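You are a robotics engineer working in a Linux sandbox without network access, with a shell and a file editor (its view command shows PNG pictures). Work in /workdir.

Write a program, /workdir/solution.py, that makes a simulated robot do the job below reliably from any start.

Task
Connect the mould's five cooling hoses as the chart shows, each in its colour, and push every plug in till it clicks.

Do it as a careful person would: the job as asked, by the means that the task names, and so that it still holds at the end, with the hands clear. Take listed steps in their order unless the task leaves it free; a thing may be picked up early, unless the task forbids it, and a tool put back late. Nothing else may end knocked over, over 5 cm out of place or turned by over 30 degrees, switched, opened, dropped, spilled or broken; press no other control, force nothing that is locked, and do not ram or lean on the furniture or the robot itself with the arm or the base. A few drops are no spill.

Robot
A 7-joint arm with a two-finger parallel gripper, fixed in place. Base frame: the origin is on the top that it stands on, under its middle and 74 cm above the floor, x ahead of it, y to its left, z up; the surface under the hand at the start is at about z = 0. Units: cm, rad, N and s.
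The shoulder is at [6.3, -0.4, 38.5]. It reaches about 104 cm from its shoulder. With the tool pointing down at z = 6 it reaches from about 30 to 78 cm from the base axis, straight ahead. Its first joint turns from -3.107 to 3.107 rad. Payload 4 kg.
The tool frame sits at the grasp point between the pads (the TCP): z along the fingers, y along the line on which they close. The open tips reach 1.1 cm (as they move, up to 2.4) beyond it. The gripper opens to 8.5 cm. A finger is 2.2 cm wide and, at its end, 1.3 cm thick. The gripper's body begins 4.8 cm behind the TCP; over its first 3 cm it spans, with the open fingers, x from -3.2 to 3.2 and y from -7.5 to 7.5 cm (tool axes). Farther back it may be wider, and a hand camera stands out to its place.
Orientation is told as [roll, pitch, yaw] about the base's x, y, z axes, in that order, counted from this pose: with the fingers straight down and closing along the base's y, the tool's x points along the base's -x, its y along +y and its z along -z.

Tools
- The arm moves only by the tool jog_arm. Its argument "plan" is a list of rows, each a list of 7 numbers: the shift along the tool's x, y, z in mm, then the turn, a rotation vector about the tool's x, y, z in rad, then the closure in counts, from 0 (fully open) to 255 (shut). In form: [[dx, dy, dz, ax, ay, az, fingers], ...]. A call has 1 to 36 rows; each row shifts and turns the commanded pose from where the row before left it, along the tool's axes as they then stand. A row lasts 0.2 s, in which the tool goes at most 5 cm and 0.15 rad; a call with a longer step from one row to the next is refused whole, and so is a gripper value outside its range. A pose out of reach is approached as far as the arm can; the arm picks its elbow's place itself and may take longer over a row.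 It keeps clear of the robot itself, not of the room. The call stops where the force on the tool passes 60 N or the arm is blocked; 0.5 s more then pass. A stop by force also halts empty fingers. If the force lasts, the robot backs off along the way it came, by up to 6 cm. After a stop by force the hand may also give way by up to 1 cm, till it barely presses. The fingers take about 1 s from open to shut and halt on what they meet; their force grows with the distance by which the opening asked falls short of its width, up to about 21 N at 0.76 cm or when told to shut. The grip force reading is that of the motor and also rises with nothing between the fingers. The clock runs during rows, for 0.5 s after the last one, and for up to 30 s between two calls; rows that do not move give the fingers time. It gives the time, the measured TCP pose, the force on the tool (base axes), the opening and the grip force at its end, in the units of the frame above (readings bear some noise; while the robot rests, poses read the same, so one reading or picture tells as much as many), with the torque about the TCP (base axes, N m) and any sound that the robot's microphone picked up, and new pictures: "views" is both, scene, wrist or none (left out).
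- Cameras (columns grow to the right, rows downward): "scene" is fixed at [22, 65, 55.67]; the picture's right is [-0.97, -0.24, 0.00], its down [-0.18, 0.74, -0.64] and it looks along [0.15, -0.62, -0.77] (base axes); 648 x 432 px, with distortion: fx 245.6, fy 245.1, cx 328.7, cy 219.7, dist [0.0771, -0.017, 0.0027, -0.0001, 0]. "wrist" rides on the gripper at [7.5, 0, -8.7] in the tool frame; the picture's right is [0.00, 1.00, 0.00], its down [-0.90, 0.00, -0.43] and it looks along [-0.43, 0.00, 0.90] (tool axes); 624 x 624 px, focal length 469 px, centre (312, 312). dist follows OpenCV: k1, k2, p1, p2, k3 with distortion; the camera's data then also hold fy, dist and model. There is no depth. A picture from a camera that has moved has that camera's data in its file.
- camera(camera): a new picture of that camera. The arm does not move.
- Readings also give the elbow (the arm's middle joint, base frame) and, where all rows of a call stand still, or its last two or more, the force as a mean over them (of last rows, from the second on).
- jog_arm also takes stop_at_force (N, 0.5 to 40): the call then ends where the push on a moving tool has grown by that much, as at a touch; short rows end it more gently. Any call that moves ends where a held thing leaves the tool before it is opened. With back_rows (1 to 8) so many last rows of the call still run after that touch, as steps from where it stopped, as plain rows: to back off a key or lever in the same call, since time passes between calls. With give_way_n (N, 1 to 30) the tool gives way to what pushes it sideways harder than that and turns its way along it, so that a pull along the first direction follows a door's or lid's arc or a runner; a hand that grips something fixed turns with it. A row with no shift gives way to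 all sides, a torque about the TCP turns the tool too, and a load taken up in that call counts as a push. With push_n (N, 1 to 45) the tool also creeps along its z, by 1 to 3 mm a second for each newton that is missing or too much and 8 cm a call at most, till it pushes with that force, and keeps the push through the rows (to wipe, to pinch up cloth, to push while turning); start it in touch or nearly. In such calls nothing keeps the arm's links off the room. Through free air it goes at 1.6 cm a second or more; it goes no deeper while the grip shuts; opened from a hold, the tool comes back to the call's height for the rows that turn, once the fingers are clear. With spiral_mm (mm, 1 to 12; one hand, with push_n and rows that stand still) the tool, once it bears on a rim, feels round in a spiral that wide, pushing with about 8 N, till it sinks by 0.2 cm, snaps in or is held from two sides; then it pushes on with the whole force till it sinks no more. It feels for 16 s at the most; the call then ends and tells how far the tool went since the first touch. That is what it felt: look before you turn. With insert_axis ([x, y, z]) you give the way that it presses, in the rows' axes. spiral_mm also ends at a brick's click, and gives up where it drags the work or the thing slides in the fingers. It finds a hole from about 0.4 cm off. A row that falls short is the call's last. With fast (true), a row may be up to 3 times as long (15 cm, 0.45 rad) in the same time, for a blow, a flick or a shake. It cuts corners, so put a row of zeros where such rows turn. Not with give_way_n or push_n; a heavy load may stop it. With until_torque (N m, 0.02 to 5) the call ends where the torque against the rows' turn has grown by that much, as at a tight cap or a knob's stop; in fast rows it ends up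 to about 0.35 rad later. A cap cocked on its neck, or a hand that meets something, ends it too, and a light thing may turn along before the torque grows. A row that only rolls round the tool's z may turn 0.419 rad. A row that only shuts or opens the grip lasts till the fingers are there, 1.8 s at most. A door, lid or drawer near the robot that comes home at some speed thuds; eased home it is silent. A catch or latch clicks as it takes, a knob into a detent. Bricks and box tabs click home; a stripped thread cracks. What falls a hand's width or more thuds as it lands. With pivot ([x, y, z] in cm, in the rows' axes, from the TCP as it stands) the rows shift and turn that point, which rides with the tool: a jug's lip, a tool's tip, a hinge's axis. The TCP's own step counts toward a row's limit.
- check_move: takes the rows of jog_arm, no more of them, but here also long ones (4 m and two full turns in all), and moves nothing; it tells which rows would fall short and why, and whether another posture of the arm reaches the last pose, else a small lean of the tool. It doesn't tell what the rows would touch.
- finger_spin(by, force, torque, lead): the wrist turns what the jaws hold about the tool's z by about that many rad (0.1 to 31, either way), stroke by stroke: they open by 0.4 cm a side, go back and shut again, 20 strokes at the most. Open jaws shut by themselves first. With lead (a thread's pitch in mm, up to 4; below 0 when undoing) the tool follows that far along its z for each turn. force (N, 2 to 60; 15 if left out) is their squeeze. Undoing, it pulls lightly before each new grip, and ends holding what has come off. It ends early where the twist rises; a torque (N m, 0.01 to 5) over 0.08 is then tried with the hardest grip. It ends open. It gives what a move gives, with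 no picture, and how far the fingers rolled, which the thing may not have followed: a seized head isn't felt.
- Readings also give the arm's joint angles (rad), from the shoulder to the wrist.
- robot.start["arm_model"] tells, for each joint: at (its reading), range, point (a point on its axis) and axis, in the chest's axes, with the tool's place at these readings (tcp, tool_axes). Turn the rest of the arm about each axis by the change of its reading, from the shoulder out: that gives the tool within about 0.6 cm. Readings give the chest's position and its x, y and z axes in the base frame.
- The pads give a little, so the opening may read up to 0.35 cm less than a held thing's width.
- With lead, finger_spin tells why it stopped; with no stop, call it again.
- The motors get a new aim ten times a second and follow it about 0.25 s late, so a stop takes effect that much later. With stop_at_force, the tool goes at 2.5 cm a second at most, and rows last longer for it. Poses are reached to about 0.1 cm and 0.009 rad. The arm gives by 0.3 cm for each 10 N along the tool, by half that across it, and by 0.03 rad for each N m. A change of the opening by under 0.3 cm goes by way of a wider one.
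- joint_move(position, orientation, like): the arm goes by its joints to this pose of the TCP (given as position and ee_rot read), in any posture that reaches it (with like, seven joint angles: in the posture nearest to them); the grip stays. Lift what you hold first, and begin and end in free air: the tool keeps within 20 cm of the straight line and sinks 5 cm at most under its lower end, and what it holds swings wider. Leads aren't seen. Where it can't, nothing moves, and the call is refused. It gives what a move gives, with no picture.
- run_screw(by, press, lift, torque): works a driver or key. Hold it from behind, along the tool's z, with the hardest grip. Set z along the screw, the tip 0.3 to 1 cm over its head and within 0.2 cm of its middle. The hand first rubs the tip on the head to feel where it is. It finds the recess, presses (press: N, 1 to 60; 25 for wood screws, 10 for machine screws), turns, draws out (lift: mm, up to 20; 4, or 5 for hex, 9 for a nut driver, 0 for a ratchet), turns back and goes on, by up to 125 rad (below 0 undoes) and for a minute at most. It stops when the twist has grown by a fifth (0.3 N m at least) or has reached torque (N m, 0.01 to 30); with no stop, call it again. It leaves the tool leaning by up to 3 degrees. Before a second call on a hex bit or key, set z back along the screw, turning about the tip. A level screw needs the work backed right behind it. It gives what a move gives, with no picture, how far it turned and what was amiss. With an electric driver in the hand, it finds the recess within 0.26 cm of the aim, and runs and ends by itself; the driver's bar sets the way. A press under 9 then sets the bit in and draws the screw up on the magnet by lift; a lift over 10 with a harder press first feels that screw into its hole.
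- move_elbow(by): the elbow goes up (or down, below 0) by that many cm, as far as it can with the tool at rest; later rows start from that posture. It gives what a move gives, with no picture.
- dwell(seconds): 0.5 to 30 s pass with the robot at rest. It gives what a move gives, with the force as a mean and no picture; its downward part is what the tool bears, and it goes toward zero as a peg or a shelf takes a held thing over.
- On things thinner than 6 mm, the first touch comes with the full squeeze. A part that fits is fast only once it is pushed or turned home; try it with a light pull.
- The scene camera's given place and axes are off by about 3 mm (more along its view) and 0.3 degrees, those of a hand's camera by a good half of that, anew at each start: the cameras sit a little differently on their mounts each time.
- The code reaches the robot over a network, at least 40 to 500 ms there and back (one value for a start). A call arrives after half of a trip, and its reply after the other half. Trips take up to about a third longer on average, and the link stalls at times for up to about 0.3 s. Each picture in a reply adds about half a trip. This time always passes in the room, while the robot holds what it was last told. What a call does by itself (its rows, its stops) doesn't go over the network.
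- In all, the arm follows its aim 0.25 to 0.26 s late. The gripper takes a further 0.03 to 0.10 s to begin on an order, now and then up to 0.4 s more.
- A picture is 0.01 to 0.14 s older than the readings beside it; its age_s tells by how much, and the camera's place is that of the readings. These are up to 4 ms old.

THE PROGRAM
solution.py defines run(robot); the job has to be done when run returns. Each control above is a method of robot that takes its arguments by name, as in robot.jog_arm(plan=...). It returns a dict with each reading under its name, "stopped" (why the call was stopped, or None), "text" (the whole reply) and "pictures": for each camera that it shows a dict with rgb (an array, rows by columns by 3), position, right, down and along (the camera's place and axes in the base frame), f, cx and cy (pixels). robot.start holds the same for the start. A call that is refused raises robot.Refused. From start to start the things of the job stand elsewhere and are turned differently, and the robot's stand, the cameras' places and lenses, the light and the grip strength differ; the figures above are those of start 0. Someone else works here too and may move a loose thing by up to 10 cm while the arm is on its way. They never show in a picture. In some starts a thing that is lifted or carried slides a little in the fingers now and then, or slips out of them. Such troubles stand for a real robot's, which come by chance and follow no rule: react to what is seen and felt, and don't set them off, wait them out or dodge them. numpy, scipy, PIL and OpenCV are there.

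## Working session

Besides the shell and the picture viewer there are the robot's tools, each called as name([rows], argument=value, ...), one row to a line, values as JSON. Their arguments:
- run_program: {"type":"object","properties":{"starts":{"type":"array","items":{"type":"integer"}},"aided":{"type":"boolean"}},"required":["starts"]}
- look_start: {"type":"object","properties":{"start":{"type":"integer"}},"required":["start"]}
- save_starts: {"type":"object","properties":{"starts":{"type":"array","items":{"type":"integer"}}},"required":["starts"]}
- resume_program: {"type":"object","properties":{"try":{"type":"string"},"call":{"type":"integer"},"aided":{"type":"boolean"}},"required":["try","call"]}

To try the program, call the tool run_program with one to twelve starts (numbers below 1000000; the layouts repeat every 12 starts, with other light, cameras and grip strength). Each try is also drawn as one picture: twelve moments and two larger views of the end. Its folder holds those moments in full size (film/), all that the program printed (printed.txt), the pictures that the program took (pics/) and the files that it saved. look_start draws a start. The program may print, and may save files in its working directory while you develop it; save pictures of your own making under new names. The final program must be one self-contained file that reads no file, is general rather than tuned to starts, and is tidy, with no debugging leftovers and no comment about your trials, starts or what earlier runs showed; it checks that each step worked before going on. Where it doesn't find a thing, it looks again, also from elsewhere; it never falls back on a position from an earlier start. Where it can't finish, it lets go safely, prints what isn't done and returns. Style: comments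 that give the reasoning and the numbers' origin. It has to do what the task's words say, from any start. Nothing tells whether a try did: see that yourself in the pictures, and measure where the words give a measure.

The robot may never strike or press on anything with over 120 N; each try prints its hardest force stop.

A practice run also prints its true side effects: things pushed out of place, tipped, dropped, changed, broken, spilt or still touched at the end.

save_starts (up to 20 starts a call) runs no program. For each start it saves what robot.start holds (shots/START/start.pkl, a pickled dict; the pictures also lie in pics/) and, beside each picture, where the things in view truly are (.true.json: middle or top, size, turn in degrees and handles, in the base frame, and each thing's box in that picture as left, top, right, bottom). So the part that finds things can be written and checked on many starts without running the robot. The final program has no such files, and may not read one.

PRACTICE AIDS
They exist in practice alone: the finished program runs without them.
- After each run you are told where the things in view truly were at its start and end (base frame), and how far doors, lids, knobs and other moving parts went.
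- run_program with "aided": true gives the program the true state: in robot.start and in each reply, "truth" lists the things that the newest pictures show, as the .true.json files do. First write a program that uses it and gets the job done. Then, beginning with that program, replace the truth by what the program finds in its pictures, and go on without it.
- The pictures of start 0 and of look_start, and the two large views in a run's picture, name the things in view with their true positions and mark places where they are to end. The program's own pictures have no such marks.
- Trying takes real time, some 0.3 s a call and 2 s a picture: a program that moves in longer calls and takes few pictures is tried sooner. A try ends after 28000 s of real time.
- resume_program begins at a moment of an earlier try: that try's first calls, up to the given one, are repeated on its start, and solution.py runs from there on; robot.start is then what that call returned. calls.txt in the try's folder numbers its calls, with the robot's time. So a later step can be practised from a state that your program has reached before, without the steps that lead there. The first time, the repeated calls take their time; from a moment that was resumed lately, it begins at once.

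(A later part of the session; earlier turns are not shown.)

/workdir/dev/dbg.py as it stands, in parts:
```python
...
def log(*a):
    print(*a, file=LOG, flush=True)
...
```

run_program(starts=[1,2,3,4,5,6,7,8,9,11], aided=true)

```text
start 1: the program ran to its end; ended at 2905 s after 1217 calls; force stops 0; side effects: hs red hose4 is still touched; picture: runs/013_start1/film.png
truly, at the start (base frame, cm): blue hose middle [23.8, 63.5, 0.5]; hose plug middle [42.3, 77.8, 0.8], turned -151.0 degrees; hose plug middle [5.2, 49.3, 0.8], turned -151.0 degrees; red hose middle [15.7, 47.2, 1.0]; hose plug middle [25.4, 72.5, 1.0], turned -101.0 degrees; hose plug middle [0.8, 24.4, 0.8], turned 46.0 degrees; blue hose middle [19.8, 58.1, 0.8]; hose plug middle [32.3, 78.0, 0.8], turned 38.0 degrees; hose plug middle [6.1, 39.2, 0.8], turned 47.0 degrees; black hose middle [26.1, 48.1, 0.5]; hose plug middle [36.1, 60.0, 0.8], turned 113.0 degrees; hose plug middle [15.9, 36.4, 0.8], turned 47.0 degrees; red hose middle [21.1, 48.5, 0.7]; hose plug middle [41.6, 66.7, 0.8], turned 47.0 degrees; hose plug middle [-0.9, 32.0, 0.8], turned 39.0 degrees
truly, at the end (base frame, cm): blue hose middle [22.7, 62.9, 0.5]; hose plug middle [42.5, 75.3, 0.8], turned -166.0 degrees; hose plug middle [4.0, 48.6, 0.8], turned 15.0 degrees; red hose middle [17.2, 46.1, 0.8]; hose plug middle [27.0, 71.1, 0.9], turned -98.0 degrees; hose plug middle [0.8, 24.5, 0.8], turned 46.0 degrees; blue hose middle [21.6, 55.3, 0.7]; hose plug middle [30.4, 76.4, 0.9], turned -101.0 degrees; hose plug middle [5.7, 38.8, 0.8], turned 30.0 degrees; black hose middle [26.4, 47.8, 0.5]; hose plug middle [37.2, 59.0, 0.8], turned 45.0 degrees; hose plug middle [15.9,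 36.5, 0.8], turned 48.0 degrees; red hose middle [16.7, 15.9, 11.7]; hose plug middle [18.9, 29.5, 6.9], turned -27.0 degrees; hose plug middle [20.5, 25.0, 9.2], turned 98.0 degrees
Looking again: there is no clear way for the arm.
Looking again: there is no clear way for the arm.
Looking again: there is no clear way for the arm.
Looking again: there is no clear way for the arm.
Letting go here: there is no clear way for the arm.
Looking again: there is no clear way for the arm.
Looking again: the next hose isn't plainly seen.
Looking again: the next hose isn't plainly seen.
Looking again: the next hose isn't plainly seen.
Looking again: the next hose isn't plainly seen.
Looking again: the next hose isn't plainly seen.
Looking again: the next hose isn't plainly seen.
Looking again: there is no clear way for the arm.
Looking again: the next hose isn't plainly seen.
Looking again: the next hose isn't plainly seen.
Looking again: the next hose isn't plainly seen.
Looking again: the next hose isn't plainly seen.
Looking again: the next hose isn't plainly seen.
Looking again: the next hose isn't plainly seen.
Looking again: the plug isn't where it was.
Looking again: the next hose isn't plainly seen.
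Looking again: the next hose isn't plainly seen.
Looking again: the next hose isn't plainly seen.
Looking again: the plug isn't where it was.
Looking again: the next hose isn't plainly seen.
Looking again: the next hose isn't plainly seen.
Looking again: the next hose isn't plainly seen.
Looking again: the next hose isn't plainly seen.
Looking again: the next hose isn't plainly seen.
Looking again: the next hose isn't plainly seen.
Looking again: the next hose isn't plainly seen.
Looking again: the next hose isn't plainly seen.
Looking again: the next hose isn't plainly seen.
Looking again: the next hose isn't plainly seen.
Looking again: the next hose isn't plainly seen.
Looking again: the next hose isn't plainly seen.
Looking again: the next hose isn't plainly seen.
Looking again: the next hose isn't plainly seen.
Looking again: the next hose isn't plainly seen.
Looking again: the next hose isn't plainly seen.
Looking again: the next hose isn't plainly seen.
Looking again: the next hose isn't plainly seen.
Looking again: the next hose isn't plainly seen.
Looking again: the next hose isn't plainly seen.
Not done: the blue hose from B to 3.
Not done: the red hose from D to 5.
Not done: the red hose from C to 2.
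Not done: the blue hose from A to 6.
Not done: the black hose from 4 to 1.

start 2: the program ran to its end; ended at 2264 s after 1262 calls; force stops 0; side effects: hs black hose3 a on the floor; hs black hose3 b on the floor; picture: runs/013_start2/film.png
truly, at the start (base frame, cm): blue hose middle [52.5, 45.8, 0.5]; hose plug middle [76.0, 46.8, 0.8], turned 178.0 degrees; hose plug middle [29.0, 45.2, 0.8], turned -167.0 degrees; red hose middle [56.5, 37.5, 0.5]; hose plug middle [83.6, 32.7, 0.8], turned 67.0 degrees; hose plug middle [29.3, 40.2, 0.8], turned 21.0 degrees; blue hose middle [45.4, 34.9, 0.7]; hose plug middle [68.5, 38.9, 0.8], turned -175.0 degrees; hose plug middle [22.3, 31.1, 0.8], turned -14.0 degrees; black hose middle [47.2, 29.4, 0.5]; hose plug middle [62.7, 29.3, 0.8], turned 0.0 degrees; hose plug middle [31.7, 29.4, 0.8], turned 1.0 degrees; red hose middle [55.9, 32.5, 0.7]; hose plug middle [83.3, 30.8, 0.8], turned 80.0 degrees; hose plug middle [28.7, 36.1, 0.8], turned 169.0 degrees
truly, at the end (base frame, cm): blue hose middle [45.4, 23.9, 22.4]; hose plug middle [54.5, 23.8, 11.6], turned -80.0 degrees; hose plug middle [37.8, 23.8, 9.1], turned 14.0 degrees; red hose middle [48.5, 21.0, 22.2]; hose plug middle [65.5, 18.2, 11.6], turned -76.0 degrees; hose plug middle [32.2, 23.8, 9.1], turned -15.0 degrees; blue hose middle [48.6, 17.6, 21.8]; hose plug middle [37.8, 18.2, 9.1], turned -90.0 degrees; hose plug middle [60.5, 18.3, 11.6], turned 112.0 degrees; black hose middle [52.3, 71.1, -73.5]; hose plug middle [45.6, 85.1, -73.2], turned 29.0 degrees; hose plug middle [57.7, 56.6, -73.2], turned -160.0 degrees; red hose middle [43.2, 18.1, 24.0]; hose plug middle [32.2, 18.2, 9.1], turned 30.0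 degrees; hose plug middle [54.5, 18.2, 11.6], turned 135.0 degrees
Looking again: there is no clear way for the arm.
Looking again: there is no clear way for the arm.
Looking again: the next hose isn't plainly seen.
Looking again: the next hose isn't plainly seen.
Looking again: the next hose isn't plainly seen.
Looking again: the next hose isn't plainly seen.
Looking again: the next hose isn't plainly seen.
Looking again: the next hose isn't plainly seen.
Looking again: the next hose isn't plainly seen.
Looking again: the next hose isn't plainly seen.
Looking again: the next hose isn't plainly seen.
Looking again: the next hose isn't plainly seen.
Looking again: the next hose isn't plainly seen.
Looking again: the next hose isn't plainly seen.
Looking again: the next hose isn't plainly seen.
Looking again: the next hose isn't plainly seen.
Looking again: the next hose isn't plainly seen.
Looking again: the next hose isn't plainly seen.
Looking again: the next hose isn't plainly seen.
Looking again: the next hose isn't plainly seen.
Looking again: the next hose isn't plainly seen.
Looking again: the next hose isn't plainly seen.
Looking again: the next hose isn't plainly seen.
Looking again: the next hose isn't plainly seen.
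Looking again: the next hose isn't plainly seen.
Looking again: the next hose isn't plainly seen.
Looking again: the next hose isn't plainly seen.
Looking again: the next hose isn't plainly seen.
Looking again: the next hose isn't plainly seen.
Looking again: the next hose isn't plainly seen.
Looking again: the next hose isn't plainly seen.
Looking again: the next hose isn't plainly seen.
Looking again: the next hose isn't plainly seen.
Looking again: the next hose isn't plainly seen.
Looking again: the next hose isn't plainly seen.
Not done: the black hose from 4 to 1.

start 3: the program ran to its end; ended at 2112 s after 1150 calls; force stops 0; side effects: none; picture: runs/013_start3/film.png
truly, at the start (base frame, cm): blue hose middle [28.1, 44.4, 0.5]; hose plug middle [44.6, 61.1, 0.8], turned -139.0 degrees; hose plug middle [11.3, 27.9, 0.8], turned -124.0 degrees; red hose middle [39.0, 48.6, 0.5]; hose plug middle [59.1, 67.5, 0.8], turned -151.0 degrees; hose plug middle [18.6, 30.2, 0.8], turned -135.0 degrees; blue hose middle [38.0, 29.4, 0.5]; hose plug middle [55.4, 45.2, 0.8], turned 58.0 degrees; hose plug middle [20.3, 13.9, 0.8], turned -87.0 degrees; black hose middle [46.3, 38.2, 1.0]; hose plug middle [54.8, 51.1, 0.8], turned 50.0 degrees; hose plug middle [36.4, 26.3, 0.9], turned -132.0 degrees; red hose middle [45.4, 43.7, 0.5]; hose plug middle [63.8, 64.1, 0.8], turned 123.0 degrees; hose plug middle [26.4, 23.8, 0.8], turned 61.0 degrees
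truly, at the end (base frame, cm): blue hose middle [49.5, 25.9, 21.8]; hose plug middle [58.2, 34.4, 11.6], turned -60.0 degrees; hose plug middle [42.1, 18.4, 9.1], turned 38.0 degrees; red hose middle [48.0, 28.0, 22.2]; hose plug middle [61.8, 38.0, 11.6], turned 75.0 degrees; hose plug middle [34.2, 18.4, 9.1], turned 135.0 degrees; blue hose middle [43.9, 28.4, 22.3]; hose plug middle [38.1, 22.4, 9.1], turned 11.0 degrees; hose plug middle [50.0, 34.1, 11.6], turned 151.0 degrees; black hose middle [55.9, 40.2, 20.2]; hose plug middle [57.8, 42.0, 11.6], turned -166.0 degrees; hose plug middle [54.2, 38.4, 11.6], turned -147.0 degrees; red hose middle [44.8, 23.5, 23.9]; hose plug middle [38.1, 14.4, 9.1], turned 69.0 degrees; hose plug middle [54.0, 30.2, 11.6], turned 150.0 degrees
Looking again: the next hose isn't plainly seen.
Looking again: the next hose isn't plainly seen.
Looking again: the next hose isn't plainly seen.
Looking again: the next hose isn't plainly seen.
Looking again: the next hose isn't plainly seen.
Looking again: the next hose isn't plainly seen.
Looking again: the next hose isn't plainly seen.
Looking again: the next hose isn't plainly seen.
Looking again: the next hose isn't plainly seen.
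Looking again: the next hose isn't plainly seen.
Looking again: the next hose isn't plainly seen.
Looking again: the next hose isn't plainly seen.
Looking again: the next hose isn't plainly seen.
Looking again: the next hose isn't plainly seen.
Looking again: the next hose isn't plainly seen.
Looking again: the next hose isn't plainly seen.
Looking again: the next hose isn't plainly seen.
Looking again: the next hose isn't plainly seen.
Looking again: the next hose isn't plainly seen.
Looking again: the next hose isn't plainly seen.
Looking again: the next hose isn't plainly seen.
Looking again: the next hose isn't plainly seen.
Looking again: the next hose isn't plainly seen.
Looking again: the next hose isn't plainly seen.
Looking again: something is in the fingers' way.

start 4: the program ran to its end; ended at 2767 s after 1737 calls; force stops 0; side effects: none; picture: runs/013_start4/film.png
truly, at the start (base frame, cm): blue hose middle [19.0, 61.3, 0.5]; hose plug middle [35.5, 78.1, 0.8], turned -139.0 degrees; hose plug middle [2.3, 44.8, 0.8], turned -124.0 degrees; red hose middle [16.8, 53.9, 0.5]; hose plug middle [36.1, 73.5, 0.8], turned -146.0 degrees; hose plug middle [-2.8, 34.6, 0.8], turned -133.0 degrees; blue hose middle [29.4, 55.4, 0.8]; hose plug middle [48.2, 69.3, 0.8], turned 42.0 degrees; hose plug middle [9.8, 42.5, 0.8], turned 39.0 degrees; black hose middle [30.0, 52.9, 0.5]; hose plug middle [38.7, 65.7, 0.8], turned 61.0 degrees; hose plug middle [20.1, 40.9, 0.8], turned 46.0 degrees; red hose middle [26.9, 54.0, 0.5]; hose plug middle [45.1, 74.6, 0.8], turned 55.0 degrees; hose plug middle [8.5, 33.7, 0.8], turned 34.0 degrees; hose chart middle [62.1, 40.9, 13.3], turned -149.0 degrees
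truly, at the end (base frame, cm): blue hose middle [29.6, 41.7, 22.4]; hose plug middle [35.9, 48.3, 11.6], turned -60.0 degrees; hose plug middle [24.0, 36.5, 9.1], turned 113.0 degrees; red hose middle [33.6, 42.3, 22.5]; hose plug middle [47.6, 52.2, 11.6], turned -123.0 degrees; hose plug middle [20.1, 32.6, 9.1], turned -166.0 degrees; blue hose middle [35.8, 40.4, 21.7]; hose plug middle [28.0, 32.5, 9.1], turned 120.0 degrees; hose plug middle [44.1, 48.6, 11.6], turned 180.0 degrees; black hose middle [31.8, 49.9, 14.2]; hose plug middle [40.0, 52.5, 11.6], turned 75.0 degrees; hose plug middle [25.4, 47.2, 2.7], turned -29.0 degrees; red hose middle [29.8, 38.2, 23.6]; hose plug middle [39.8, 44.3, 11.6], turned -45.0 degrees; hose plug middle [24.0, 28.6, 9.1], turned 77.0 degrees; hose chart middle [62.1, 40.9, 13.3], turned -149.0 degrees
Looking again: there is no clear way for the arm.
Letting go here: there is no clear way for the arm.
Looking again: there is no clear way for the arm.
Looking again: there is no clear way for the arm.
Looking again: the arm refused a move.
Looking again: there is no clear way for the arm.
Looking again: there is no clear way for the arm.
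Looking again: there is no clear way for the arm.
Looking again: there is no clear way for the arm.
Looking again: there is no clear way for the arm.
Looking again: there is no clear way for the arm.
Looking again: there is no clear way for the arm.
Looking again: there is no clear way for the arm.
Looking again: there is no clear way for the arm.
Looking again: the arm refused a move.
Looking again: there is no clear way for the arm.
Looking again: there is no clear way for the arm.
Looking again: there is no clear way for the arm.
Looking again: there is no clear way for the arm.
Looking again: there is no clear way for the arm.
Looking again: there is no clear way for the arm.
Looking again: there is no clear way for the arm.
Looking again: there is no clear way for the arm.
Looking again: there is no clear way for the arm.
Looking again: there is no clear way for the arm.
Looking again: there is no clear way for the arm.
Looking again: there is no clear way for the arm.
Not done: the black hose from 4 to 1.

start 5: the program ran to its end; ended at 2477 s after 1269 calls; force stops 0; side effects: none; picture: runs/013_start5/film.png
truly, at the start (base frame, cm): blue hose middle [26.7, 48.5, 0.5]; hose plug middle [43.1, 65.3, 0.8], turned -139.0 degrees; hose plug middle [10.0, 32.0, 0.8], turned -124.0 degrees; red hose middle [35.0, 39.4, 1.0]; hose plug middle [49.5, 62.7, 0.8], turned 52.0 degrees; hose plug middle [18.7, 17.4, 0.8], turned 48.0 degrees; blue hose middle [40.5, 42.3, 0.7]; hose plug middle [59.3, 56.1, 0.8], turned 87.0 degrees; hose plug middle [19.3, 32.6, 0.8], turned 18.0 degrees; black hose middle [41.0, 39.2, 1.0]; hose plug middle [51.2, 51.0, 0.8], turned 142.0 degrees; hose plug middle [30.8, 27.6, 0.8], turned -44.0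 degrees; red hose middle [37.4, 41.2, 0.5]; hose plug middle [56.3, 61.0, 0.8], turned 87.0 degrees; hose plug middle [16.1, 23.9, 0.8], turned 28.0 degrees; hose chart middle [77.6, 39.8, 13.3], turned -117.0 degrees
truly, at the end (base frame, cm): blue hose middle [26.7, 48.5, 0.5]; hose plug middle [43.1, 65.3, 0.8], turned -139.0 degrees; hose plug middle [10.0, 32.0, 0.8], turned -124.0 degrees; red hose middle [36.9, 38.7, 1.1]; hose plug middle [49.6, 62.7, 0.8], turned 66.0 degrees; hose plug middle [19.4, 17.9, 0.8], turned 46.0 degrees; blue hose middle [40.5, 42.3, 0.8]; hose plug middle [59.3, 56.0, 0.8], turned 61.0 degrees; hose plug middle [19.3, 32.5, 0.8], turned 17.0 degrees; black hose middle [41.1, 39.2, 1.2]; hose plug middle [51.2, 50.9, 0.8], turned 141.0 degrees; hose plug middle [31.0, 27.4, 0.8], turned -45.0 degrees; red hose middle [42.1, 36.1, 6.3]; hose plug middle [52.9, 54.7, 0.8], turned -44.0 degrees; hose plug middle [46.9, 30.2, 11.6], turned 146.0 degrees
Looking again: the next hose isn't plainly seen.
Looking again: the next hose isn't plainly seen.
Looking again: the next hose isn't plainly seen.
Looking again: the next hose isn't plainly seen.
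Looking again: the next hose isn't plainly seen.
Looking again: the next hose isn't plainly seen.
Looking again: the next hose isn't plainly seen.
Looking again: the next hose isn't plainly seen.
Looking again: the next hose isn't plainly seen.
Looking again: the next hose isn't plainly seen.
Looking again: the next hose isn't plainly seen.
Looking again: the next hose isn't plainly seen.
Looking again: the next hose isn't plainly seen.
Looking again: the next hose isn't plainly seen.
Looking again: the next hose isn't plainly seen.
Looking again: the next hose isn't plainly seen.
Looking again: the next hose isn't plainly seen.
Looking again: the next hose isn't plainly seen.
Looking again: the next hose isn't plainly seen.
Looking again: the next hose isn't plainly seen.
Looking again: the next hose isn't plainly seen.
Looking again: the next hose isn't plainly seen.
Looking again: the next hose isn't plainly seen.
Looking again: the next hose isn't plainly seen.
Looking again: the next hose isn't plainly seen.
Looking again: the next hose isn't plainly seen.
Looking again: the next hose isn't plainly seen.
Looking again: the next hose isn't plainly seen.
Looking again: the next hose isn't plainly seen.
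Looking again: the next hose isn't plainly seen.
Looking again: the next hose isn't plainly seen.
Looking again: the next hose isn't plainly seen.
Looking again: the next hose isn't plainly seen.
Looking again: the next hose isn't plainly seen.
Looking again: the next hose isn't plainly seen.
Looking again: the next hose isn't plainly seen.
Looking again: the next hose isn't plainly seen.
Looking again: the next hose isn't plainly seen.
Looking again: the next hose isn't plainly seen.
Looking again: the next hose isn't plainly seen.
Looking again: the next hose isn't plainly seen.
Looking again: the next hose isn't plainly seen.
Looking again: the next hose isn't plainly seen.
Looking again: the next hose isn't plainly seen.
Not done: the blue hose from B to 3.
Not done: the red hose from D to 5.
Not done: the red hose from C to 2.
Not done: the blue hose from A to 6.
Not done: the black hose from 4 to 1.

start 6: the program ran to its end; ended at 2366 s after 1161 calls; force stops 0; side effects: none; picture: runs/013_start6/film.png
truly, at the start (base frame, cm): blue hose middle [13.8, 48.6, 0.5]; hose plug middle [29.7, 65.9, 0.8], turned -137.0 degrees; hose plug middle [-2.4, 31.5, 0.8], turned -121.0 degrees; red hose middle [12.8, 43.4, 0.5]; hose plug middle [31.9, 63.2, 0.8], turned -150.0 degrees; hose plug middle [-6.7, 24.0, 0.8], turned -132.0 degrees; blue hose middle [17.0, 42.4, 0.5]; hose plug middle [33.5, 59.2, 0.8], turned 62.0 degrees; hose plug middle [0.2, 25.9, 0.8], turned -117.0 degrees; black hose middle [22.4, 41.2, 1.0]; hose plug middle [34.7, 50.4, 0.8], turned 37.0 degrees; hose plug middle [8.4, 34.7, 1.4], turned 137.0 degrees; red hose middle [24.8, 44.4, 0.5]; hose plug middle [42.5, 65.5, 0.8], turned -163.0 degrees;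 hose plug middle [7.0, 23.4, 0.8], turned -116.0 degrees
truly, at the end (base frame, cm): blue hose middle [13.9, 48.5, 0.5]; hose plug middle [29.6, 66.0, 0.8], turned 40.0 degrees; hose plug middle [-2.3, 31.6, 0.8], turned -121.0 degrees; red hose middle [19.8, 23.9, 11.4]; hose plug middle [36.3, 33.7, 11.6], turned -166.0 degrees; blue hose middle [32.2, 29.1, 21.8]; hose plug middle [40.5, 38.0, 11.6], turned -61.0 degrees; hose plug middle [24.5, 21.9, 9.1], turned 93.0 degrees; black hose middle [22.8, 47.4, 0.9]; hose plug middle [37.5, 51.7, 0.9], turned -173.0 degrees; hose plug middle [9.2, 40.1, 0.8], turned 37.0 degrees; red hose middle [23.6, 45.4, 0.6]; hose plug middle [40.7, 66.8, 0.8], turned -119.0 degrees; hose plug middle [5.1, 25.0, 0.8], turned -134.0 degrees
Looking again: there is no clear way for the arm.
Looking again: there is no clear way for the arm.
Looking again: there is no clear way for the arm.
Looking again: there is no clear way for the arm.
Looking again: there is no clear way for the arm.
Looking again: there is no clear way for the arm.
Letting go here: there is no clear way for the arm.
Looking again: there is no clear way for the arm.
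Letting go here: there is no clear way for the arm.
Looking again: the plug lies too tight.
Looking again: there is no clear way for the arm.
Looking again: there is no clear way for the arm.
Looking again: there is no clear way for the arm.
Looking again: there is no clear way for the arm.
Looking again: there is no clear way for the arm.
Looking again: the next hose isn't plainly seen.
Looking again: the next hose isn't plainly seen.
Looking again: the next hose isn't plainly seen.
Looking again: the next hose isn't plainly seen.
Looking again: there is no clear way for the arm.
Looking again: the plug isn't where it was.
Looking again: something is in the fingers' way.
Looking again: something is in the fingers' way.
Looking again: the next hose isn't plainly seen.
Looking again: the next hose isn't plainly seen.
Looking again: the next hose isn't plainly seen.
Looking again: the next hose isn't plainly seen.
Looking again: the next hose isn't plainly seen.
Looking again: the next hose isn't plainly seen.
Looking again: the next hose isn't plainly seen.
Looking again: the next hose isn't plainly seen.
Looking again: the next hose isn't plainly seen.
Looking again: the next hose isn't plainly seen.
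Looking again: the next hose isn't plainly seen.
Looking again: the next hose isn't plainly seen.
Looking again: the next hose isn't plainly seen.
Looking again: the next hose isn't plainly seen.
Looking again: the next hose isn't plainly seen.
Looking again: the next hose isn't plainly seen.
Looking again: the next hose isn't plainly seen.
Looking again: the next hose isn't plainly seen.
Not done: the red hose from D to 5.
Not done: the red hose from C to 2.
Not done: the blue hose from A to 6.
Not done: the black hose from 4 to 1.

start 7: the program ran to its end; ended at 3293 s after 1790 calls; force stops 0; side effects: none; picture: runs/013_start7/film.png
truly, at the start (base frame, cm): blue hose middle [23.3, 64.5, 0.5]; hose plug middle [40.4, 80.6, 0.8], turned -142.0 degrees; hose plug middle [5.9, 48.7, 0.8], turned -122.0 degrees; red hose middle [18.7, 47.5, 0.9]; hose plug middle [41.6, 61.4, 1.1], turned 170.0 degrees; hose plug middle [0.0, 27.7, 0.8], turned -42.0 degrees; blue hose middle [20.5, 51.3, 0.8]; hose plug middle [37.6, 67.2, 0.8], turned 64.0 degrees; hose plug middle [1.5, 37.7, 0.8], turned 61.0 degrees; black hose middle [26.5, 47.5, 0.5]; hose plug middle [37.0, 58.8, 0.8], turned -89.0 degrees; hose plug middle [15.7, 36.3, 0.8], turned 46.0 degrees; red hose middle [23.8, 47.9, 0.5]; hose plug middle [41.3, 69.2, 0.8], turned 93.0 degrees; hose plug middle [6.0, 26.9, 0.8], turned 11.0 degrees
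truly, at the end (base frame, cm): blue hose middle [36.8, 39.1, 21.7]; hose plug middle [44.1, 48.6, 11.6], turned -49.0 degrees; hose plug middle [28.0, 32.5, 9.1], turned 108.0 degrees; red hose middle [8.1, 41.1, 6.1]; hose plug middle [24.0, 28.6, 9.2], turned 13.0 degrees; blue hose middle [21.9, 49.8, 0.5]; hose plug middle [36.4, 68.3, 0.8], turned 52.0 degrees; hose plug middle [5.7, 32.8, 0.8], turned 38.0 degrees; black hose middle [26.5, 47.3, 0.5]; hose plug middle [37.0, 58.7, 0.8], turned 46.0 degrees; hose plug middle [16.3, 35.6, 0.8], turned 51.0 degrees; red hose middle [32.3, 44.1, 11.7]; hose plug middle [47.6, 52.1, 11.6], turned -31.0 degrees; hose plug middle [10.8, 46.1, 0.8], turned 70.0 degrees
Looking again: there is no clear way for the arm.
Letting go here: there is no clear way for the arm.
Looking again: there is no clear way for the arm.
Looking again: there is no clear way for the arm.
Looking again: the plug lies too tight.
Looking again: there is no clear way for the arm.
Looking again: the plug lies too tight.
Looking again: there is no clear way for the arm.
Looking again: there is no clear way for the arm.
Looking again: there is no clear way for the arm.
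Looking again: something is in the fingers' way.
Looking again: the plug isn't where it was.
Looking again: the plug didn't click in socket C.
Looking again: something is in the fingers' way.
Looking again: the plug isn't where it was.
Looking again: something is in the fingers' way.
Looking again: there is no clear way for the arm.
Looking again: there is no clear way for the arm.
Looking again: there is no clear way for the arm.
Looking again: there is no clear way for the arm.
Looking again: there is no clear way for the arm.
Looking again: there is no clear way for the arm.
Letting go here: there is no clear way for the arm.
Looking again: there is no clear way for the arm.
Looking again: there is no clear way for the arm.
Looking again: there is no clear way for the arm.
Looking again: there is no clear way for the arm.
Looking again: there is no clear way for the arm.
Looking again: there is no clear way for the arm.
Looking again: there is no clear way for the arm.
Looking again: there is no clear way for the arm.
Looking again: there is no clear way for the arm.
Not done: the red hose from C to 2.
Not done: the blue hose from A to 6.
Not done: the black hose from 4 to 1.

start 8: the program ran to its end; ended at 2487 s after 1246 calls; force stops 0; side effects: none; picture: runs/013_start8/film.png
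truly, at the start (base frame, cm): blue hose middle [53.8, -23.5, 0.5]; hose plug middle [69.5, -40.8, 0.8], turned 123.0 degrees; hose plug middle [39.9, -4.7, 0.8], turned 125.0 degrees; red hose middle [42.0, -13.3, 0.7]; hose plug middle [64.9, -27.7, 0.8], turned 157.0 degrees; hose plug middle [23.5, 6.6, 0.8], turned -157.0 degrees; blue hose middle [36.6, -13.9, 0.5]; hose plug middle [54.4, -29.4, 0.8], turned 134.0 degrees; hose plug middle [19.1, 1.8, 0.8], turned 151.0 degrees; black hose middle [36.9, -22.7, 0.9]; hose plug middle [46.1, -35.2, 0.8], turned -59.0 degrees; hose plug middle [26.9, -10.9, 0.9], turned 133.0 degrees; red hose middle [36.7, -21.1, 0.5]; hose plug middle [57.4, -38.8, 0.8], turned 119.0 degrees; hose plug middle [14.6, -4.9, 0.8], turned 173.0 degrees
truly, at the end (base frame, cm): blue hose middle [29.7, -31.8, 21.8]; hose plug middle [38.0, -40.5, 11.6], turned -152.0 degrees; hose plug middle [22.0, -24.4, 9.1], turned -57.0 degrees; red hose middle [25.1, -28.0, 24.0]; hose plug middle [33.7, -36.3, 11.6], turned -135.0 degrees; hose plug middle [18.0, -20.5, 9.1], turned -30.0 degrees; blue hose middle [32.0, -24.7, 22.1]; hose plug middle [37.7, -32.3, 11.6], turned -135.0 degrees; hose plug middle [25.9, -20.5, 9.1], turned -5.0 degrees; black hose middle [41.7, -33.0, 14.5]; hose plug middle [38.4, -28.0, 2.7], turned -4.0 degrees; hose plug middle [45.5, -40.1, 11.6], turned -98.0 degrees; red hose middle [35.5, -27.1, 18.8]; hose plug middle [41.5, -44.0, 11.6], turned -32.0 degrees; hose plug middle [21.9, -16.6, 9.1], turned 52.0 degrees; hose chart middle [36.5, -63.2, 13.3], turned 124.0 degrees
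Looking again: the next hose isn't plainly seen.
Looking again: the next hose isn't plainly seen.
Looking again: the next hose isn't plainly seen.
Looking again: the next hose isn't plainly seen.
Looking again: the next hose isn't plainly seen.
Looking again: the next hose isn't plainly seen.
Looking again: the next hose isn't plainly seen.
Looking again: the next hose isn't plainly seen.
Looking again: the next hose isn't plainly seen.
Looking again: the next hose isn't plainly seen.
Looking again: the next hose isn't plainly seen.
Looking again: the next hose isn't plainly seen.
Looking again: the next hose isn't plainly seen.
Looking again: the next hose isn't plainly seen.
Looking again: the next hose isn't plainly seen.
Looking again: the next hose isn't plainly seen.
Looking again: the next hose isn't plainly seen.
Looking again: the next hose isn't plainly seen.
Looking again: the next hose isn't plainly seen.
Looking again: the next hose isn't plainly seen.
Looking again: the next hose isn't plainly seen.
Looking again: the next hose isn't plainly seen.
Looking again: the next hose isn't plainly seen.
Looking again: the next hose isn't plainly seen.
Looking again: the next hose isn't plainly seen.
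Looking again: the next hose isn't plainly seen.
Looking again: the next hose isn't plainly seen.
Looking again: the next hose isn't plainly seen.
Looking again: the next hose isn't plainly seen.
Looking again: the next hose isn't plainly seen.
Looking again: the next hose isn't plainly seen.
Looking again: the next hose isn't plainly seen.
Looking again: the next hose isn't plainly seen.
Looking again: the next hose isn't plainly seen.
Looking again: the next hose isn't plainly seen.
Looking again: the next hose isn't plainly seen.
Not done: the black hose from 4 to 1.

start 9: the program ran to its end; ended at 2242 s after 1527 calls; force stops 0; side effects: hs blue hose0 is still touched; picture: runs/013_start9/film.png
truly, at the start (base frame, cm): blue hose middle [61.3, -32.3, 0.5]; hose plug middle [79.1, -47.7, 0.8], turned 134.0 degrees; hose plug middle [43.8, -16.6, 0.8], turned 151.0 degrees; red hose middle [46.8, -21.4, 0.5]; hose plug middle [65.6, -41.4, 0.8], turned 118.0 degrees; hose plug middle [28.4, -1.0, 0.8], turned 136.0 degrees; blue hose middle [41.9, -30.3, 0.5]; hose plug middle [61.5, -43.2, 0.8], turned 142.0 degrees; hose plug middle [22.4, -17.1, 0.8], turned 159.0 degrees; black hose middle [48.2, -43.7, 0.5]; hose plug middle [39.1, -31.1, 0.8], turned -59.0 degrees; red hose middle [48.6, -30.6, 0.5]; hose plug middle [69.6, -48.4, 0.8], turned 125.0 degrees; hose plug middle [28.0, -12.4, 0.8], turned 142.0 degrees; hose chart middle [31.5, -72.8, 13.3], turned 138.0 degrees
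truly, at the end (base frame, cm): blue hose middle [22.0, -42.9, 35.9]; hose plug middle [19.0, -50.9, 24.5], turned -140.0 degrees; hose plug middle [25.1, -35.8, 22.8], turned -87.0 degrees; red hose middle [29.7, -37.8, 23.9]; hose plug middle [37.3, -46.9, 11.6], turned -134.0 degrees; hose plug middle [21.5, -31.1, 9.1], turned -74.0 degrees; blue hose middle [41.9, -30.3, 0.5]; hose plug middle [61.5, -43.2, 0.8], turned 142.0 degrees; hose plug middle [22.4, -17.1, 0.8], turned 159.0 degrees; black hose middle [48.2, -43.7, 0.5]; hose plug middle [57.7, -56.1, 0.8], turned -108.0 degrees; hose plug middle [39.1, -31.1, 0.8], turned -59.0 degrees; red hose middle [48.6, -30.6, 0.5]; hose plug middle [69.6, -48.4, 0.8], turned -31.0 degrees; hose plug middle [28.0, -12.4, 0.8], turned -43.0 degrees; hose chart middle [31.5, -72.8, 13.3], turned 138.0 degrees
Looking again: the plug isn't where it was.
Looking again: the next hose isn't plainly seen.
Looking again: the next hose isn't plainly seen.
Looking again: the next hose isn't plainly seen.
Looking again: the next hose isn't plainly seen.
Looking again: the next hose isn't plainly seen.
Looking again: the next hose isn't plainly seen.
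Looking again: the next hose isn't plainly seen.
Looking again: the next hose isn't plainly seen.
Looking again: the next hose isn't plainly seen.
Looking again: the next hose isn't plainly seen.
Looking again: the next hose isn't plainly seen.
Looking again: the next hose isn't plainly seen.
Looking again: the next hose isn't plainly seen.
Looking again: the next hose isn't plainly seen.
Looking again: the next hose isn't plainly seen.
Looking again: the next hose isn't plainly seen.
Looking again: the next hose isn't plainly seen.
Looking again: the next hose isn't plainly seen.
Looking again: the next hose isn't plainly seen.
Looking again: the next hose isn't plainly seen.
Looking again: the next hose isn't plainly seen.
Looking again: the next hose isn't plainly seen.
Looking again: the next hose isn't plainly seen.
Looking again: the next hose isn't plainly seen.
Looking again: the next hose isn't plainly seen.
Looking again: the next hose isn't plainly seen.
Looking again: the next hose isn't plainly seen.
Looking again: the next hose isn't plainly seen.
Looking again: the next hose isn't plainly seen.
Looking again: the next hose isn't plainly seen.
Looking again: the next hose isn't plainly seen.
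Looking again: the next hose isn't plainly seen.
Looking again: the next hose isn't plainly seen.
Looking again: the next hose isn't plainly seen.
Looking again: the next hose isn't plainly seen.
Looking again: the next hose isn't plainly seen.
Looking again: the next hose isn't plainly seen.
Looking again: the next hose isn't plainly seen.
Looking again: the next hose isn't plainly seen.
Looking again: the next hose isn't plainly seen.
Looking again: the next hose isn't plainly seen.
Not done: the blue hose from B to 3.
Not done: the red hose from C to 2.
Not done: the blue hose from A to 6.
Not done: the black hose from 4 to 1.

start 11: the program ran to its end; ended at 1018 s after 580 calls; force stops 0; side effects: none; picture: runs/013_start11/film.png
truly, at the start (base frame, cm): blue hose middle [56.6, -10.0, 0.5]; hose plug middle [33.0, -10.0, 0.8], turned -4.0 degrees; hose plug middle [80.1, -10.4, 0.8], turned 10.0 degrees; red hose middle [52.4, 3.2, 0.5]; hose plug middle [24.9, 3.4, 0.8], turned -25.0 degrees; hose plug middle [79.8, 3.8, 0.8], turned -3.0 degrees; blue hose middle [46.1, 7.3, 5.9]; hose plug middle [60.5, -7.6, 0.9], turned 57.0 degrees; black hose middle [53.4, 6.4, 0.5]; hose plug middle [37.9, 7.1, 0.8], turned 179.0 degrees; hose plug middle [68.9, 5.5, 0.8], turned 176.0 degrees; red hose middle [45.3, -1.2, 0.5]; hose plug middle [18.6, -6.8, 0.8], turned 2.0 degrees; hose plug middle [72.6, 0.2, 0.8], turned 4.0 degrees
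truly, at the end (base frame, cm): blue hose middle [56.0, 17.2, 21.7]; hose plug middle [44.5, 16.8, 11.6], turned -136.0 degrees; hose plug middle [67.2, 16.8, 9.1], turned -75.0 degrees; red hose middle [62.7, 15.9, 24.0]; hose plug middle [50.5, 16.8, 11.6], turned 68.0 degrees; blue hose middle [59.1, 11.6, 22.4]; hose plug middle [50.5, 11.2, 11.6], turned 143.0 degrees; black hose middle [42.1, 12.0, 20.1]; hose plug middle [44.5, 11.3, 11.6], turned 37.0 degrees; hose plug middle [39.5, 11.2, 11.6], turned -30.0 degrees; red hose middle [56.4, 14.5, 22.2]; hose plug middle [39.5, 16.8, 11.6], turned -150.0 degrees; hose chart middle [37.5, 36.7, 13.3], turned 5.0 degrees
Looking again: the next hose isn't plainly seen.
Looking again: something is in the fingers' way.
```

```bash
cd /workdir
ls -la --time-style=full-iso runs/013*/log.txt runs/013*/survey01.jpg | awk '{print $7,$9}' | cut -c1-8,19-; grep -v '^  plan' runs/013_start5/log.txt | cut -c1-170 | head -40
```

```text
13:57:12 runs/013_start1/log.txt
12:30:20 runs/013_start1/survey01.jpg
12:54:21 runs/013_start11/log.txt
12:29:58 runs/013_start11/survey01.jpg
13:23:32 runs/013_start2/log.txt
12:29:35 runs/013_start2/survey01.jpg
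13:17:10 runs/013_start3/log.txt
12:30:18 runs/013_start3/survey01.jpg
13:32:16 runs/013_start4/log.txt
12:30:08 runs/013_start4/survey01.jpg
13:28:11 runs/013_start5/log.txt
12:30:01 runs/013_start5/survey01.jpg
13:23:41 runs/013_start6/log.txt
12:30:46 runs/013_start6/survey01.jpg
13:46:54 runs/013_start7/log.txt
12:30:34 runs/013_start7/survey01.jpg
13:23:57 runs/013_start8/log.txt
12:30:42 runs/013_start8/survey01.jpg
13:45:47 runs/013_start9/log.txt
12:29:29 runs/013_start9/survey01.jpg
sight 0 ((np.float64(48.90117208442987), np.float64(35.92333351694837), np.float64(0.7853981633974483)), (np.float64(31.417677075963585), np.float64(18.55687425547344), n
calibrate 44 44 rms 0.22 err [-0.13 -0.07 -0.12] [-1.11 -1.99 -0.89] dz -0.03
survey 1 7 views t 58 cpu 16
    red 0.13 [-32  15   1] 0.91 [23 12  1] 0.88 top 1
    red 0.10 [19 18  1] 0.87 [-34   8   1] 0.90 top 2
    blue 0.20 [-23  18   1] 0.88 [22  7  1] 0.89 top 1
    blue 0.11 [-30  25   1] 0.86 [17 25  1] 0.88 top 1
    black 0.23 [-19   7   1] 0.67 [12  9  1] 0.81 top 1
CONNECT red 0 5
  close score 0.94 moved [ 0.05 -0.03  0.05] [-0. -0.  0.] true err [0.03 0.   0.12] axis [-0.01 -0.01  0.01]
  at grip [ 0.07 -0.02  0.03] [ 0.7 -0.8  0.5] None
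  opening 1.47
  held score 0.79 moved [-0.12 -0.06  0.1 ] [ 0.  0. -0.] true err [-0.04 -0.07  0.15] axis [ 0.34 -0.9   0.91]
STOPPED stopped in row 11: the force on the tool changed by as much as was asked; the commanded pose now lies on the row's line, as far along as the tool got at 104.9
  poke 0.0 [ 0.02  0.02 -0.07] [-0.1  0.5  0. ]  True
STOPPED stopped in row 10: the force on the tool changed by as much as was asked; the commanded pose now lies on the row's line, as far along as the tool got at 109.2
  poke -0.22 [-0.17  0.18 -0.06] [-0.2  0.2  0.3]  True
  poke 0.22 [ 0.26 -0.13 -0.8 ] [-0.1 -0.3  5. ]  False
STOPPED stopped in row 18: the force on the tool changed by as much as was asked; the commanded pose now lies on the row's line, as far along as the tool got at 119.0
  push [ 0.23 -0.09 -1.45] [-0.4  0.   0.9] snap True
STOPPED stopped in row 5: the force on the tool changed by as much as was asked; the commanded pose now lies on the row's line, as far along as the tool got at 120.5
  pull [ 0.22 -0.08 -1.45] [-1.2  0.1 -0.8]  stopped in row 5: the force on the tool changed by as much as was asked; the commanded pose now lies on the row's line, as fa
survey 2 4 views t 141 cpu 29
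    red 0.60 5 [-28   2  60] 0.00 top 57
    red 0.11 [-34   8   1] 0.91 [19 18  1] 0.87 top 2
    blue 0.20 [-23  18   1] 0.87 [21  7  1] 0.91 top 1
    blue 0.11 [-30  25   1] 0.86 [17 25  1] 0.89 top 1
    black 0.32 [12  9  1] 0.76 [-19   6   1] 0.62 top 2
survey 3 7 views t 159 cpu 38
    red 0.65 5 [-10  19  61] 0.00 top 59
    red 0.12 [-34   8   1] 0.87 [19 18  1] 0.89 top 2
    blue 0.12 [17 25  1] 0.89 [-30  25   1] 0.85 top 1
    blue 0.20 [-23  18   1] 0.88 [21  7  1] 0.91 top 1
    black 0.31 [12  9  1] 0.73 [-19   6   1] 0.64 top 2
TROUBLE the next hose isn't plainly seen
survey 4 4 views t 194 cpu 46
    red 0.60 5 [ 5  1 65] 0.00 top 62
    red 0.12 [-34   8   1] 0.89 [19 18  1] 0.86 top 2
    blue 0.11 [-30  25   1] 0.88 [17 25  1] 0.89 top 1
    blue 0.21 [-23  18   1] 0.84 [21  7  1] 0.90 top 1
```

View /workdir/runs/013_start5/survey03.jpg

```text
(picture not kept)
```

```bash
cd /workdir; cat > dev/lg.sh <<'E'
# condensed log: lg.sh run start from to
grep -v '^  plan\|^STOPPED stopped in row [0-9]*: the force on the tool changed\|^sight\|^  at grip\|^  pull\|^  opening' runs/$1_start$2/log.txt | awk '/^    [rb]/{sub(/^ +/,""); printf " | %s", $0; next} {printf "\n%s", $0}' | sed -e 's/ top [0-9]*//g; s/ cpu [0-9]*//; s/  */ /g; s/true err.*//' | cut -c1-${5:-250} | sed -n "$3,$4p"
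E
sh dev/lg.sh 013 9 1 24; echo; sh dev/lg.sh 013 8 1 200 | grep -A6 'CONNECT black' | tail -8;  sh dev/lg.sh 013 8 1 200 | tail -3
```

```text
joint_move refused 0 24 [-0.61 -0.23 0. 2.03 0.28 0.98 -1.11]
joint_move refused 12 24 [-0.61 -0.23 0. 2.03 0.28 0.98 -1.11]
joint_move refused 12 18 [-0.45 -0.18 -0. 2.04 0.38 1. -0.95]
joint_move refused 15 24 [-0.61 -0.23 0. 2.03 0.28 0.98 -1.11]
joint_move refused 15 19 [-0.48 -0.19 -0. 2.04 0.37 1. -0.97]
joint_move refused 17 24 [-0.61 -0.23 0. 2.03 0.28 0.98 -1.11]
joint_move refused 17 20 [-0.51 -0.2 0. 2.04 0.35 1. -1. ]
joint_move refused 17 18 [-0.45 -0.18 -0. 2.04 0.38 1. -0.95]
no way to look from [-27. 3. 55.]
calibrate 41 41 rms 0.26 err [ 0.01 -0. 0.38] [ 1.5 3.09 -1.35] dz -0.02
survey 1 6 views t 42 | red 0.25 [18 19 1] 0.92 [-34 15 1] 0.49 | red 0.36 [11 21 1] 0.81 [-44 23 0] 0.00 | blue 0.11 [-37 8 1] 0.90 [ 9 17 1] 0.87 | blue 0.16 [25 26 1] 0.77 [-22 23 1] 0.84 | black 0.23 [15 5 1] 0.71 [-15 10 1] 0.79
CONNECT red 0 5
 close score 0.84 moved [ 0.02 -0.08 0.05] [-0.01 0. 0.01] 
 held score 0.78 moved [-0. -0.17 0.13] [-0. 0. 0.] 
 poke 0.0 [ 0. -0.12 -0.76] [-2.8 1.1 7.2] False
 push [ 0.01 -0.18 -1.41] [-0.1 -0.6 0.4] snap True
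joint_move refused 16 24 [-0.61 -0.24 0. 2.04 0.28 0.98 -1.11]
joint_move refused 20 24 [-0.61 -0.24 0. 2.04 0.28 0.98 -1.11]
joint_move refused 20 22 [-0.64 -0.2 0. 1.99 0.24 1.02 -1. ]
joint_move refused 20 21 [-0.66 -0.17 0. 1.96 0.22 1.03 -0.95]
no way to look from [-27. 3. 55.]
survey 2 3 views t 128 | red 0.26 [18 19 1] 0.91 [-35 15 1] 0.35 | red 0.25 5 [-39 23 2] 0.80 | blue 0.14 [24 26 1] 0.90 [-22 23 1] 0.86 | blue 0.21 [-37 8 1] 0.57 [ 9 17 1] 0.88 | black 0.23 [15 5 1] 0.72 [-15 10 1] 0.74
CONNECT red 1 D

CONNECT black 0 1
 close score 0.76 moved [ 0.19 0.05 -0.17] [-0.05 -0.02 0.05] 
 held score 0.56 moved [-0.26 -0. 0.34] [ 0. -0.01 -0. ] 
 poke 0.0 [-0.1 -0.19 -0.73] [-2.8 0.7 7.4] False
 push [-0.08 -0.19 -1.26] [-1.6 -2.2 0.6] snap True
survey 10 4 views t 818 | red 0.50 D 5 | red 0.29 2 C | blue 0.24 B 3 | blue 0.26 6 A | black 0.56 1 [ 5 3 43] 0.00
survey 11 7 views t 839 | red 0.21 5 D | red 0.26 C 2 | blue 0.22 B 3 | blue 0.26 A 6 | black 0.53 1 [-8 6 3] 0.00
survey 82 4 views t 2465 | red 0.50 D 5 | red 0.28 C 2 | blue 0.23 B 3 | blue 0.26 A 6 | black 0.45 1 [-8 7 4] 0.31
survey 83 7 views t 2486 | red 0.22 5 D | red 0.27 2 C | blue 0.22 B 3 | blue 0.27 6 A | black 0.53 1 [-8 6 2] 0.00
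END ['1', '2', '3', '5', '6', 'A', 'B', 'C', 'D']
```

```bash
cd /workdir; sed -i 's/\^  opening/^  opening\\|^joint_move refused/' dev/lg.sh; sh dev/lg.sh 013 9 6 32 200; echo ------; sh dev/lg.sh 013 1 2 30 200
```

```text
 close score 0.84 moved [ 0.02 -0.08 0.05] [-0.01 0. 0.01] 
 held score 0.78 moved [-0. -0.17 0.13] [-0. 0. 0.] 
 poke 0.0 [ 0. -0.12 -0.76] [-2.8 1.1 7.2] False
 push [ 0.01 -0.18 -1.41] [-0.1 -0.6 0.4] snap True
no way to look from [-27. 3. 55.]
survey 2 3 views t 128 | red 0.26 [18 19 1] 0.91 [-35 15 1] 0.35 | red 0.25 5 [-39 23 2] 0.80 | blue 0.14 [24 26 1] 0.90 [-22 23 1] 0.86 | blue 0.21 [-37 8 1] 0.57 [ 9 17 1] 0.88 | black 0.23 [15 5 1]
CONNECT red 1 D
 close score 0.90 moved [ 0.01 -0.29 1.25] [ 0.23 0.13 -0.37] 
TROUBLE the plug isn't where it was
no way to look from [-27. 3. 55.]
survey 3 6 views t 188 | red 0.21 5 [-39 23 1] 0.72 | red 0.12 [-36 15 1] 0.83 [18 19 1] 0.90 | blue 0.12 [-22 23 1] 0.86 [25 26 1] 0.85 | blue 0.14 [ 9 17 1] 0.86 [-37 8 1] 0.87 | black 0.23 [15 5 1]
CONNECT red 1 D
 close score 0.93 moved [-0.07 -0.07 0.12] [-0.03 -0.02 0.04] 
 held score 0.94 moved [ 0.06 -0.14 0. ] [ 0.05 0.01 -0.08] 
 poke 0.0 [ 0.01 -0.05 -0.08] [0.9 0.9 1. ] True
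 poke -0.22 [ 0.2 0.08 -0.8 ] [ 0.8 -1.4 7.5] False
 push [ 0.13 0.01 -1.43] [ 0.5 -1.2 1.2] snap True
survey 4 4 views t 273 | red 0.50 D 5 | red 0.12 [-36 15 1] 0.87 [18 19 1] 0.88 | blue 0.14 [24 26 1] 0.90 [-22 23 1] 0.86 | blue 0.12 [-37 8 1] 0.87 [ 9 17 1] 0.87 | black 0.25 [-15 10 1] 0.74 [15 5 
CONNECT blue 1 3
 close score 0.90 moved [ 0.08 0.02 -0.02] [-0.02 0. 0.02] 
 held score 0.79 moved [-0.11 -0.17 0.09] [ 0.01 -0.02 -0.01] 
 poke 0.0 [ 0.02 -0.18 -0.74] [ 1.5 -1.1 4.2] False
 push [ 0.04 -0.2 -1.39] [ 0.8 -3.8 1.6] snap True
HEARD pop at 333.8
no way to look from [-27. 3. 55.]
survey 5 3 views t 350 | red 0.50 D 5 | red 0.27 [18 19 1] 0.91 [-35 15 1] 0.33 | blue 0.67 3 [ 5 2 57] 0.00 | blue 0.25 [-37 8 1] 0.58 [ 9 17 1] 0.67 | black 0.27 [15 5 1] 0.53 [-15 10 1] 0.75
survey 6 6 views t 369 | red 0.50 D 5 | red 0.13 [18 19 1] 0.90 [-36 15 1] 0.84 | blue 0.73 3 [-13 6 49] 0.34 | blue 0.15 [ 9 17 1] 0.75 [-37 8 1] 0.86 | black 0.26 [15 5 1] 0.61 [-15 10 1] 0.76
------
calibrate 46 46 rms 0.14 err [-0.02 -0.09 0.08] [ 3.5 -1.49 -1.37] dz 0.02
survey 1 7 views t 55 | red 0.09 [-42 11 1] 0.88 [ 9 27 1] 0.92 | red 0.10 [-38 17 1] 0.88 [17 12 1] 0.93 | blue 0.16 [25 19 1] 0.79 [-21 25 1] 0.88 | blue 0.23 [18 26 2] 0.58 [-28 17 1] 0.87 | black 
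CONNECT red 0 5
 close score 0.92 moved [0. 0.07 0.01] [-0.01 -0. 0.01] 
TROUBLE there is no clear way for the arm
survey 2 7 views t 160 | red 0.11 [17 15 1] 0.92 [-38 17 1] 0.87 | red 0.11 [-42 11 1] 0.89 [ 9 27 1] 0.89 | blue 0.13 [-21 25 1] 0.87 [25 19 1] 0.91 | blue 0.18 [-28 17 1] 0.85 [18 26 1] 0.83 | black
CONNECT red 0 5
 close score 0.94 moved [ 0.01 0.06 -0.07] [-0. -0. 0.] 
TROUBLE there is no clear way for the arm
survey 3 4 views t 271 | red 0.10 [-42 11 1] 0.92 [ 9 27 1] 0.86 | red 0.11 [-38 22 1] 0.91 [17 15 1] 0.87 | blue 0.13 [-21 25 1] 0.89 [25 19 1] 0.87 | blue 0.19 [-28 17 1] 0.86 [18 26 1] 0.88 | black
CONNECT red 0 5
 close score 0.91 moved [-0.08 0.03 0.03] [-0.01 -0. 0.01] 
TROUBLE there is no clear way for the arm
survey 4 7 views t 376 | red 0.11 [17 15 1] 0.92 [-38 22 1] 0.89 | red 0.12 [-42 11 1] 0.88 [ 9 27 1] 0.89 | blue 0.20 [-28 17 1] 0.86 [18 26 1] 0.86 | blue 0.14 [-23 26 1] 0.85 [23 17 1] 0.91 | black
CONNECT red 0 5
 close score 0.94 moved [ 0.02 0.03 -0.05] [-0. -0.01 0. ] 
TROUBLE there is no clear way for the arm
HEARD thud at 433.6
survey 5 4 views t 478 | red 0.10 [ 9 27 1] 0.92 [-42 11 1] 0.92 | red 0.36 [ 0 11 1] 0.85 [-36 20 19] 0.00 | blue 0.14 [23 17 1] 0.92 [-23 26 1] 0.88 | blue 0.16 [18 26 1] 0.90 [-28 17 1] 0.87 | blac
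CONNECT blue 1 B
 close score 0.90 moved [0.01 0.07 0.04] [ 0. -0. -0.] 
TROUBLE there is no clear way for the arm
survey 6 7 views t 596 | red 0.12 [-42 11 1] 0.89 [ 9 25 1] 0.90 | red 0.15 [ 0 11 1] 0.87 [-41 28 1] 0.90 | blue 0.13 [23 17 1] 0.92 [-23 26 1] 0.87 | blue 0.17 [-28 17 1] 0.86 [15 27 1] 0.87 | black
CONNECT red 1 D
 close score 0.88 moved [-0.12 0.22 0.71] [ 0.01 -0.01 -0.01] 
 held score 0.79 moved [ 0. -0.05 0.05] [ 0.02 0.01 -0.02] 
 poke 0.0 [ 0. 0.05 -0.83] [-0.5 1.3 7.9] False
 push [ 0.05 0.06 -1.44] [-0.2 -1. 1.4] snap True
survey 7 4 views t 694 | red 0.23 D [ 0 16 1] 0.87 | red 0.10 [-42 11 1] 0.91 [ 9 25 1] 0.89 | blue 0.15 [23 17 1] 0.91 [-23 26 1] 0.85 | blue 0.18 [-28 17 1] 0.91 [15 26 1] 0.88 | black 0.21 [-23 9 1
```

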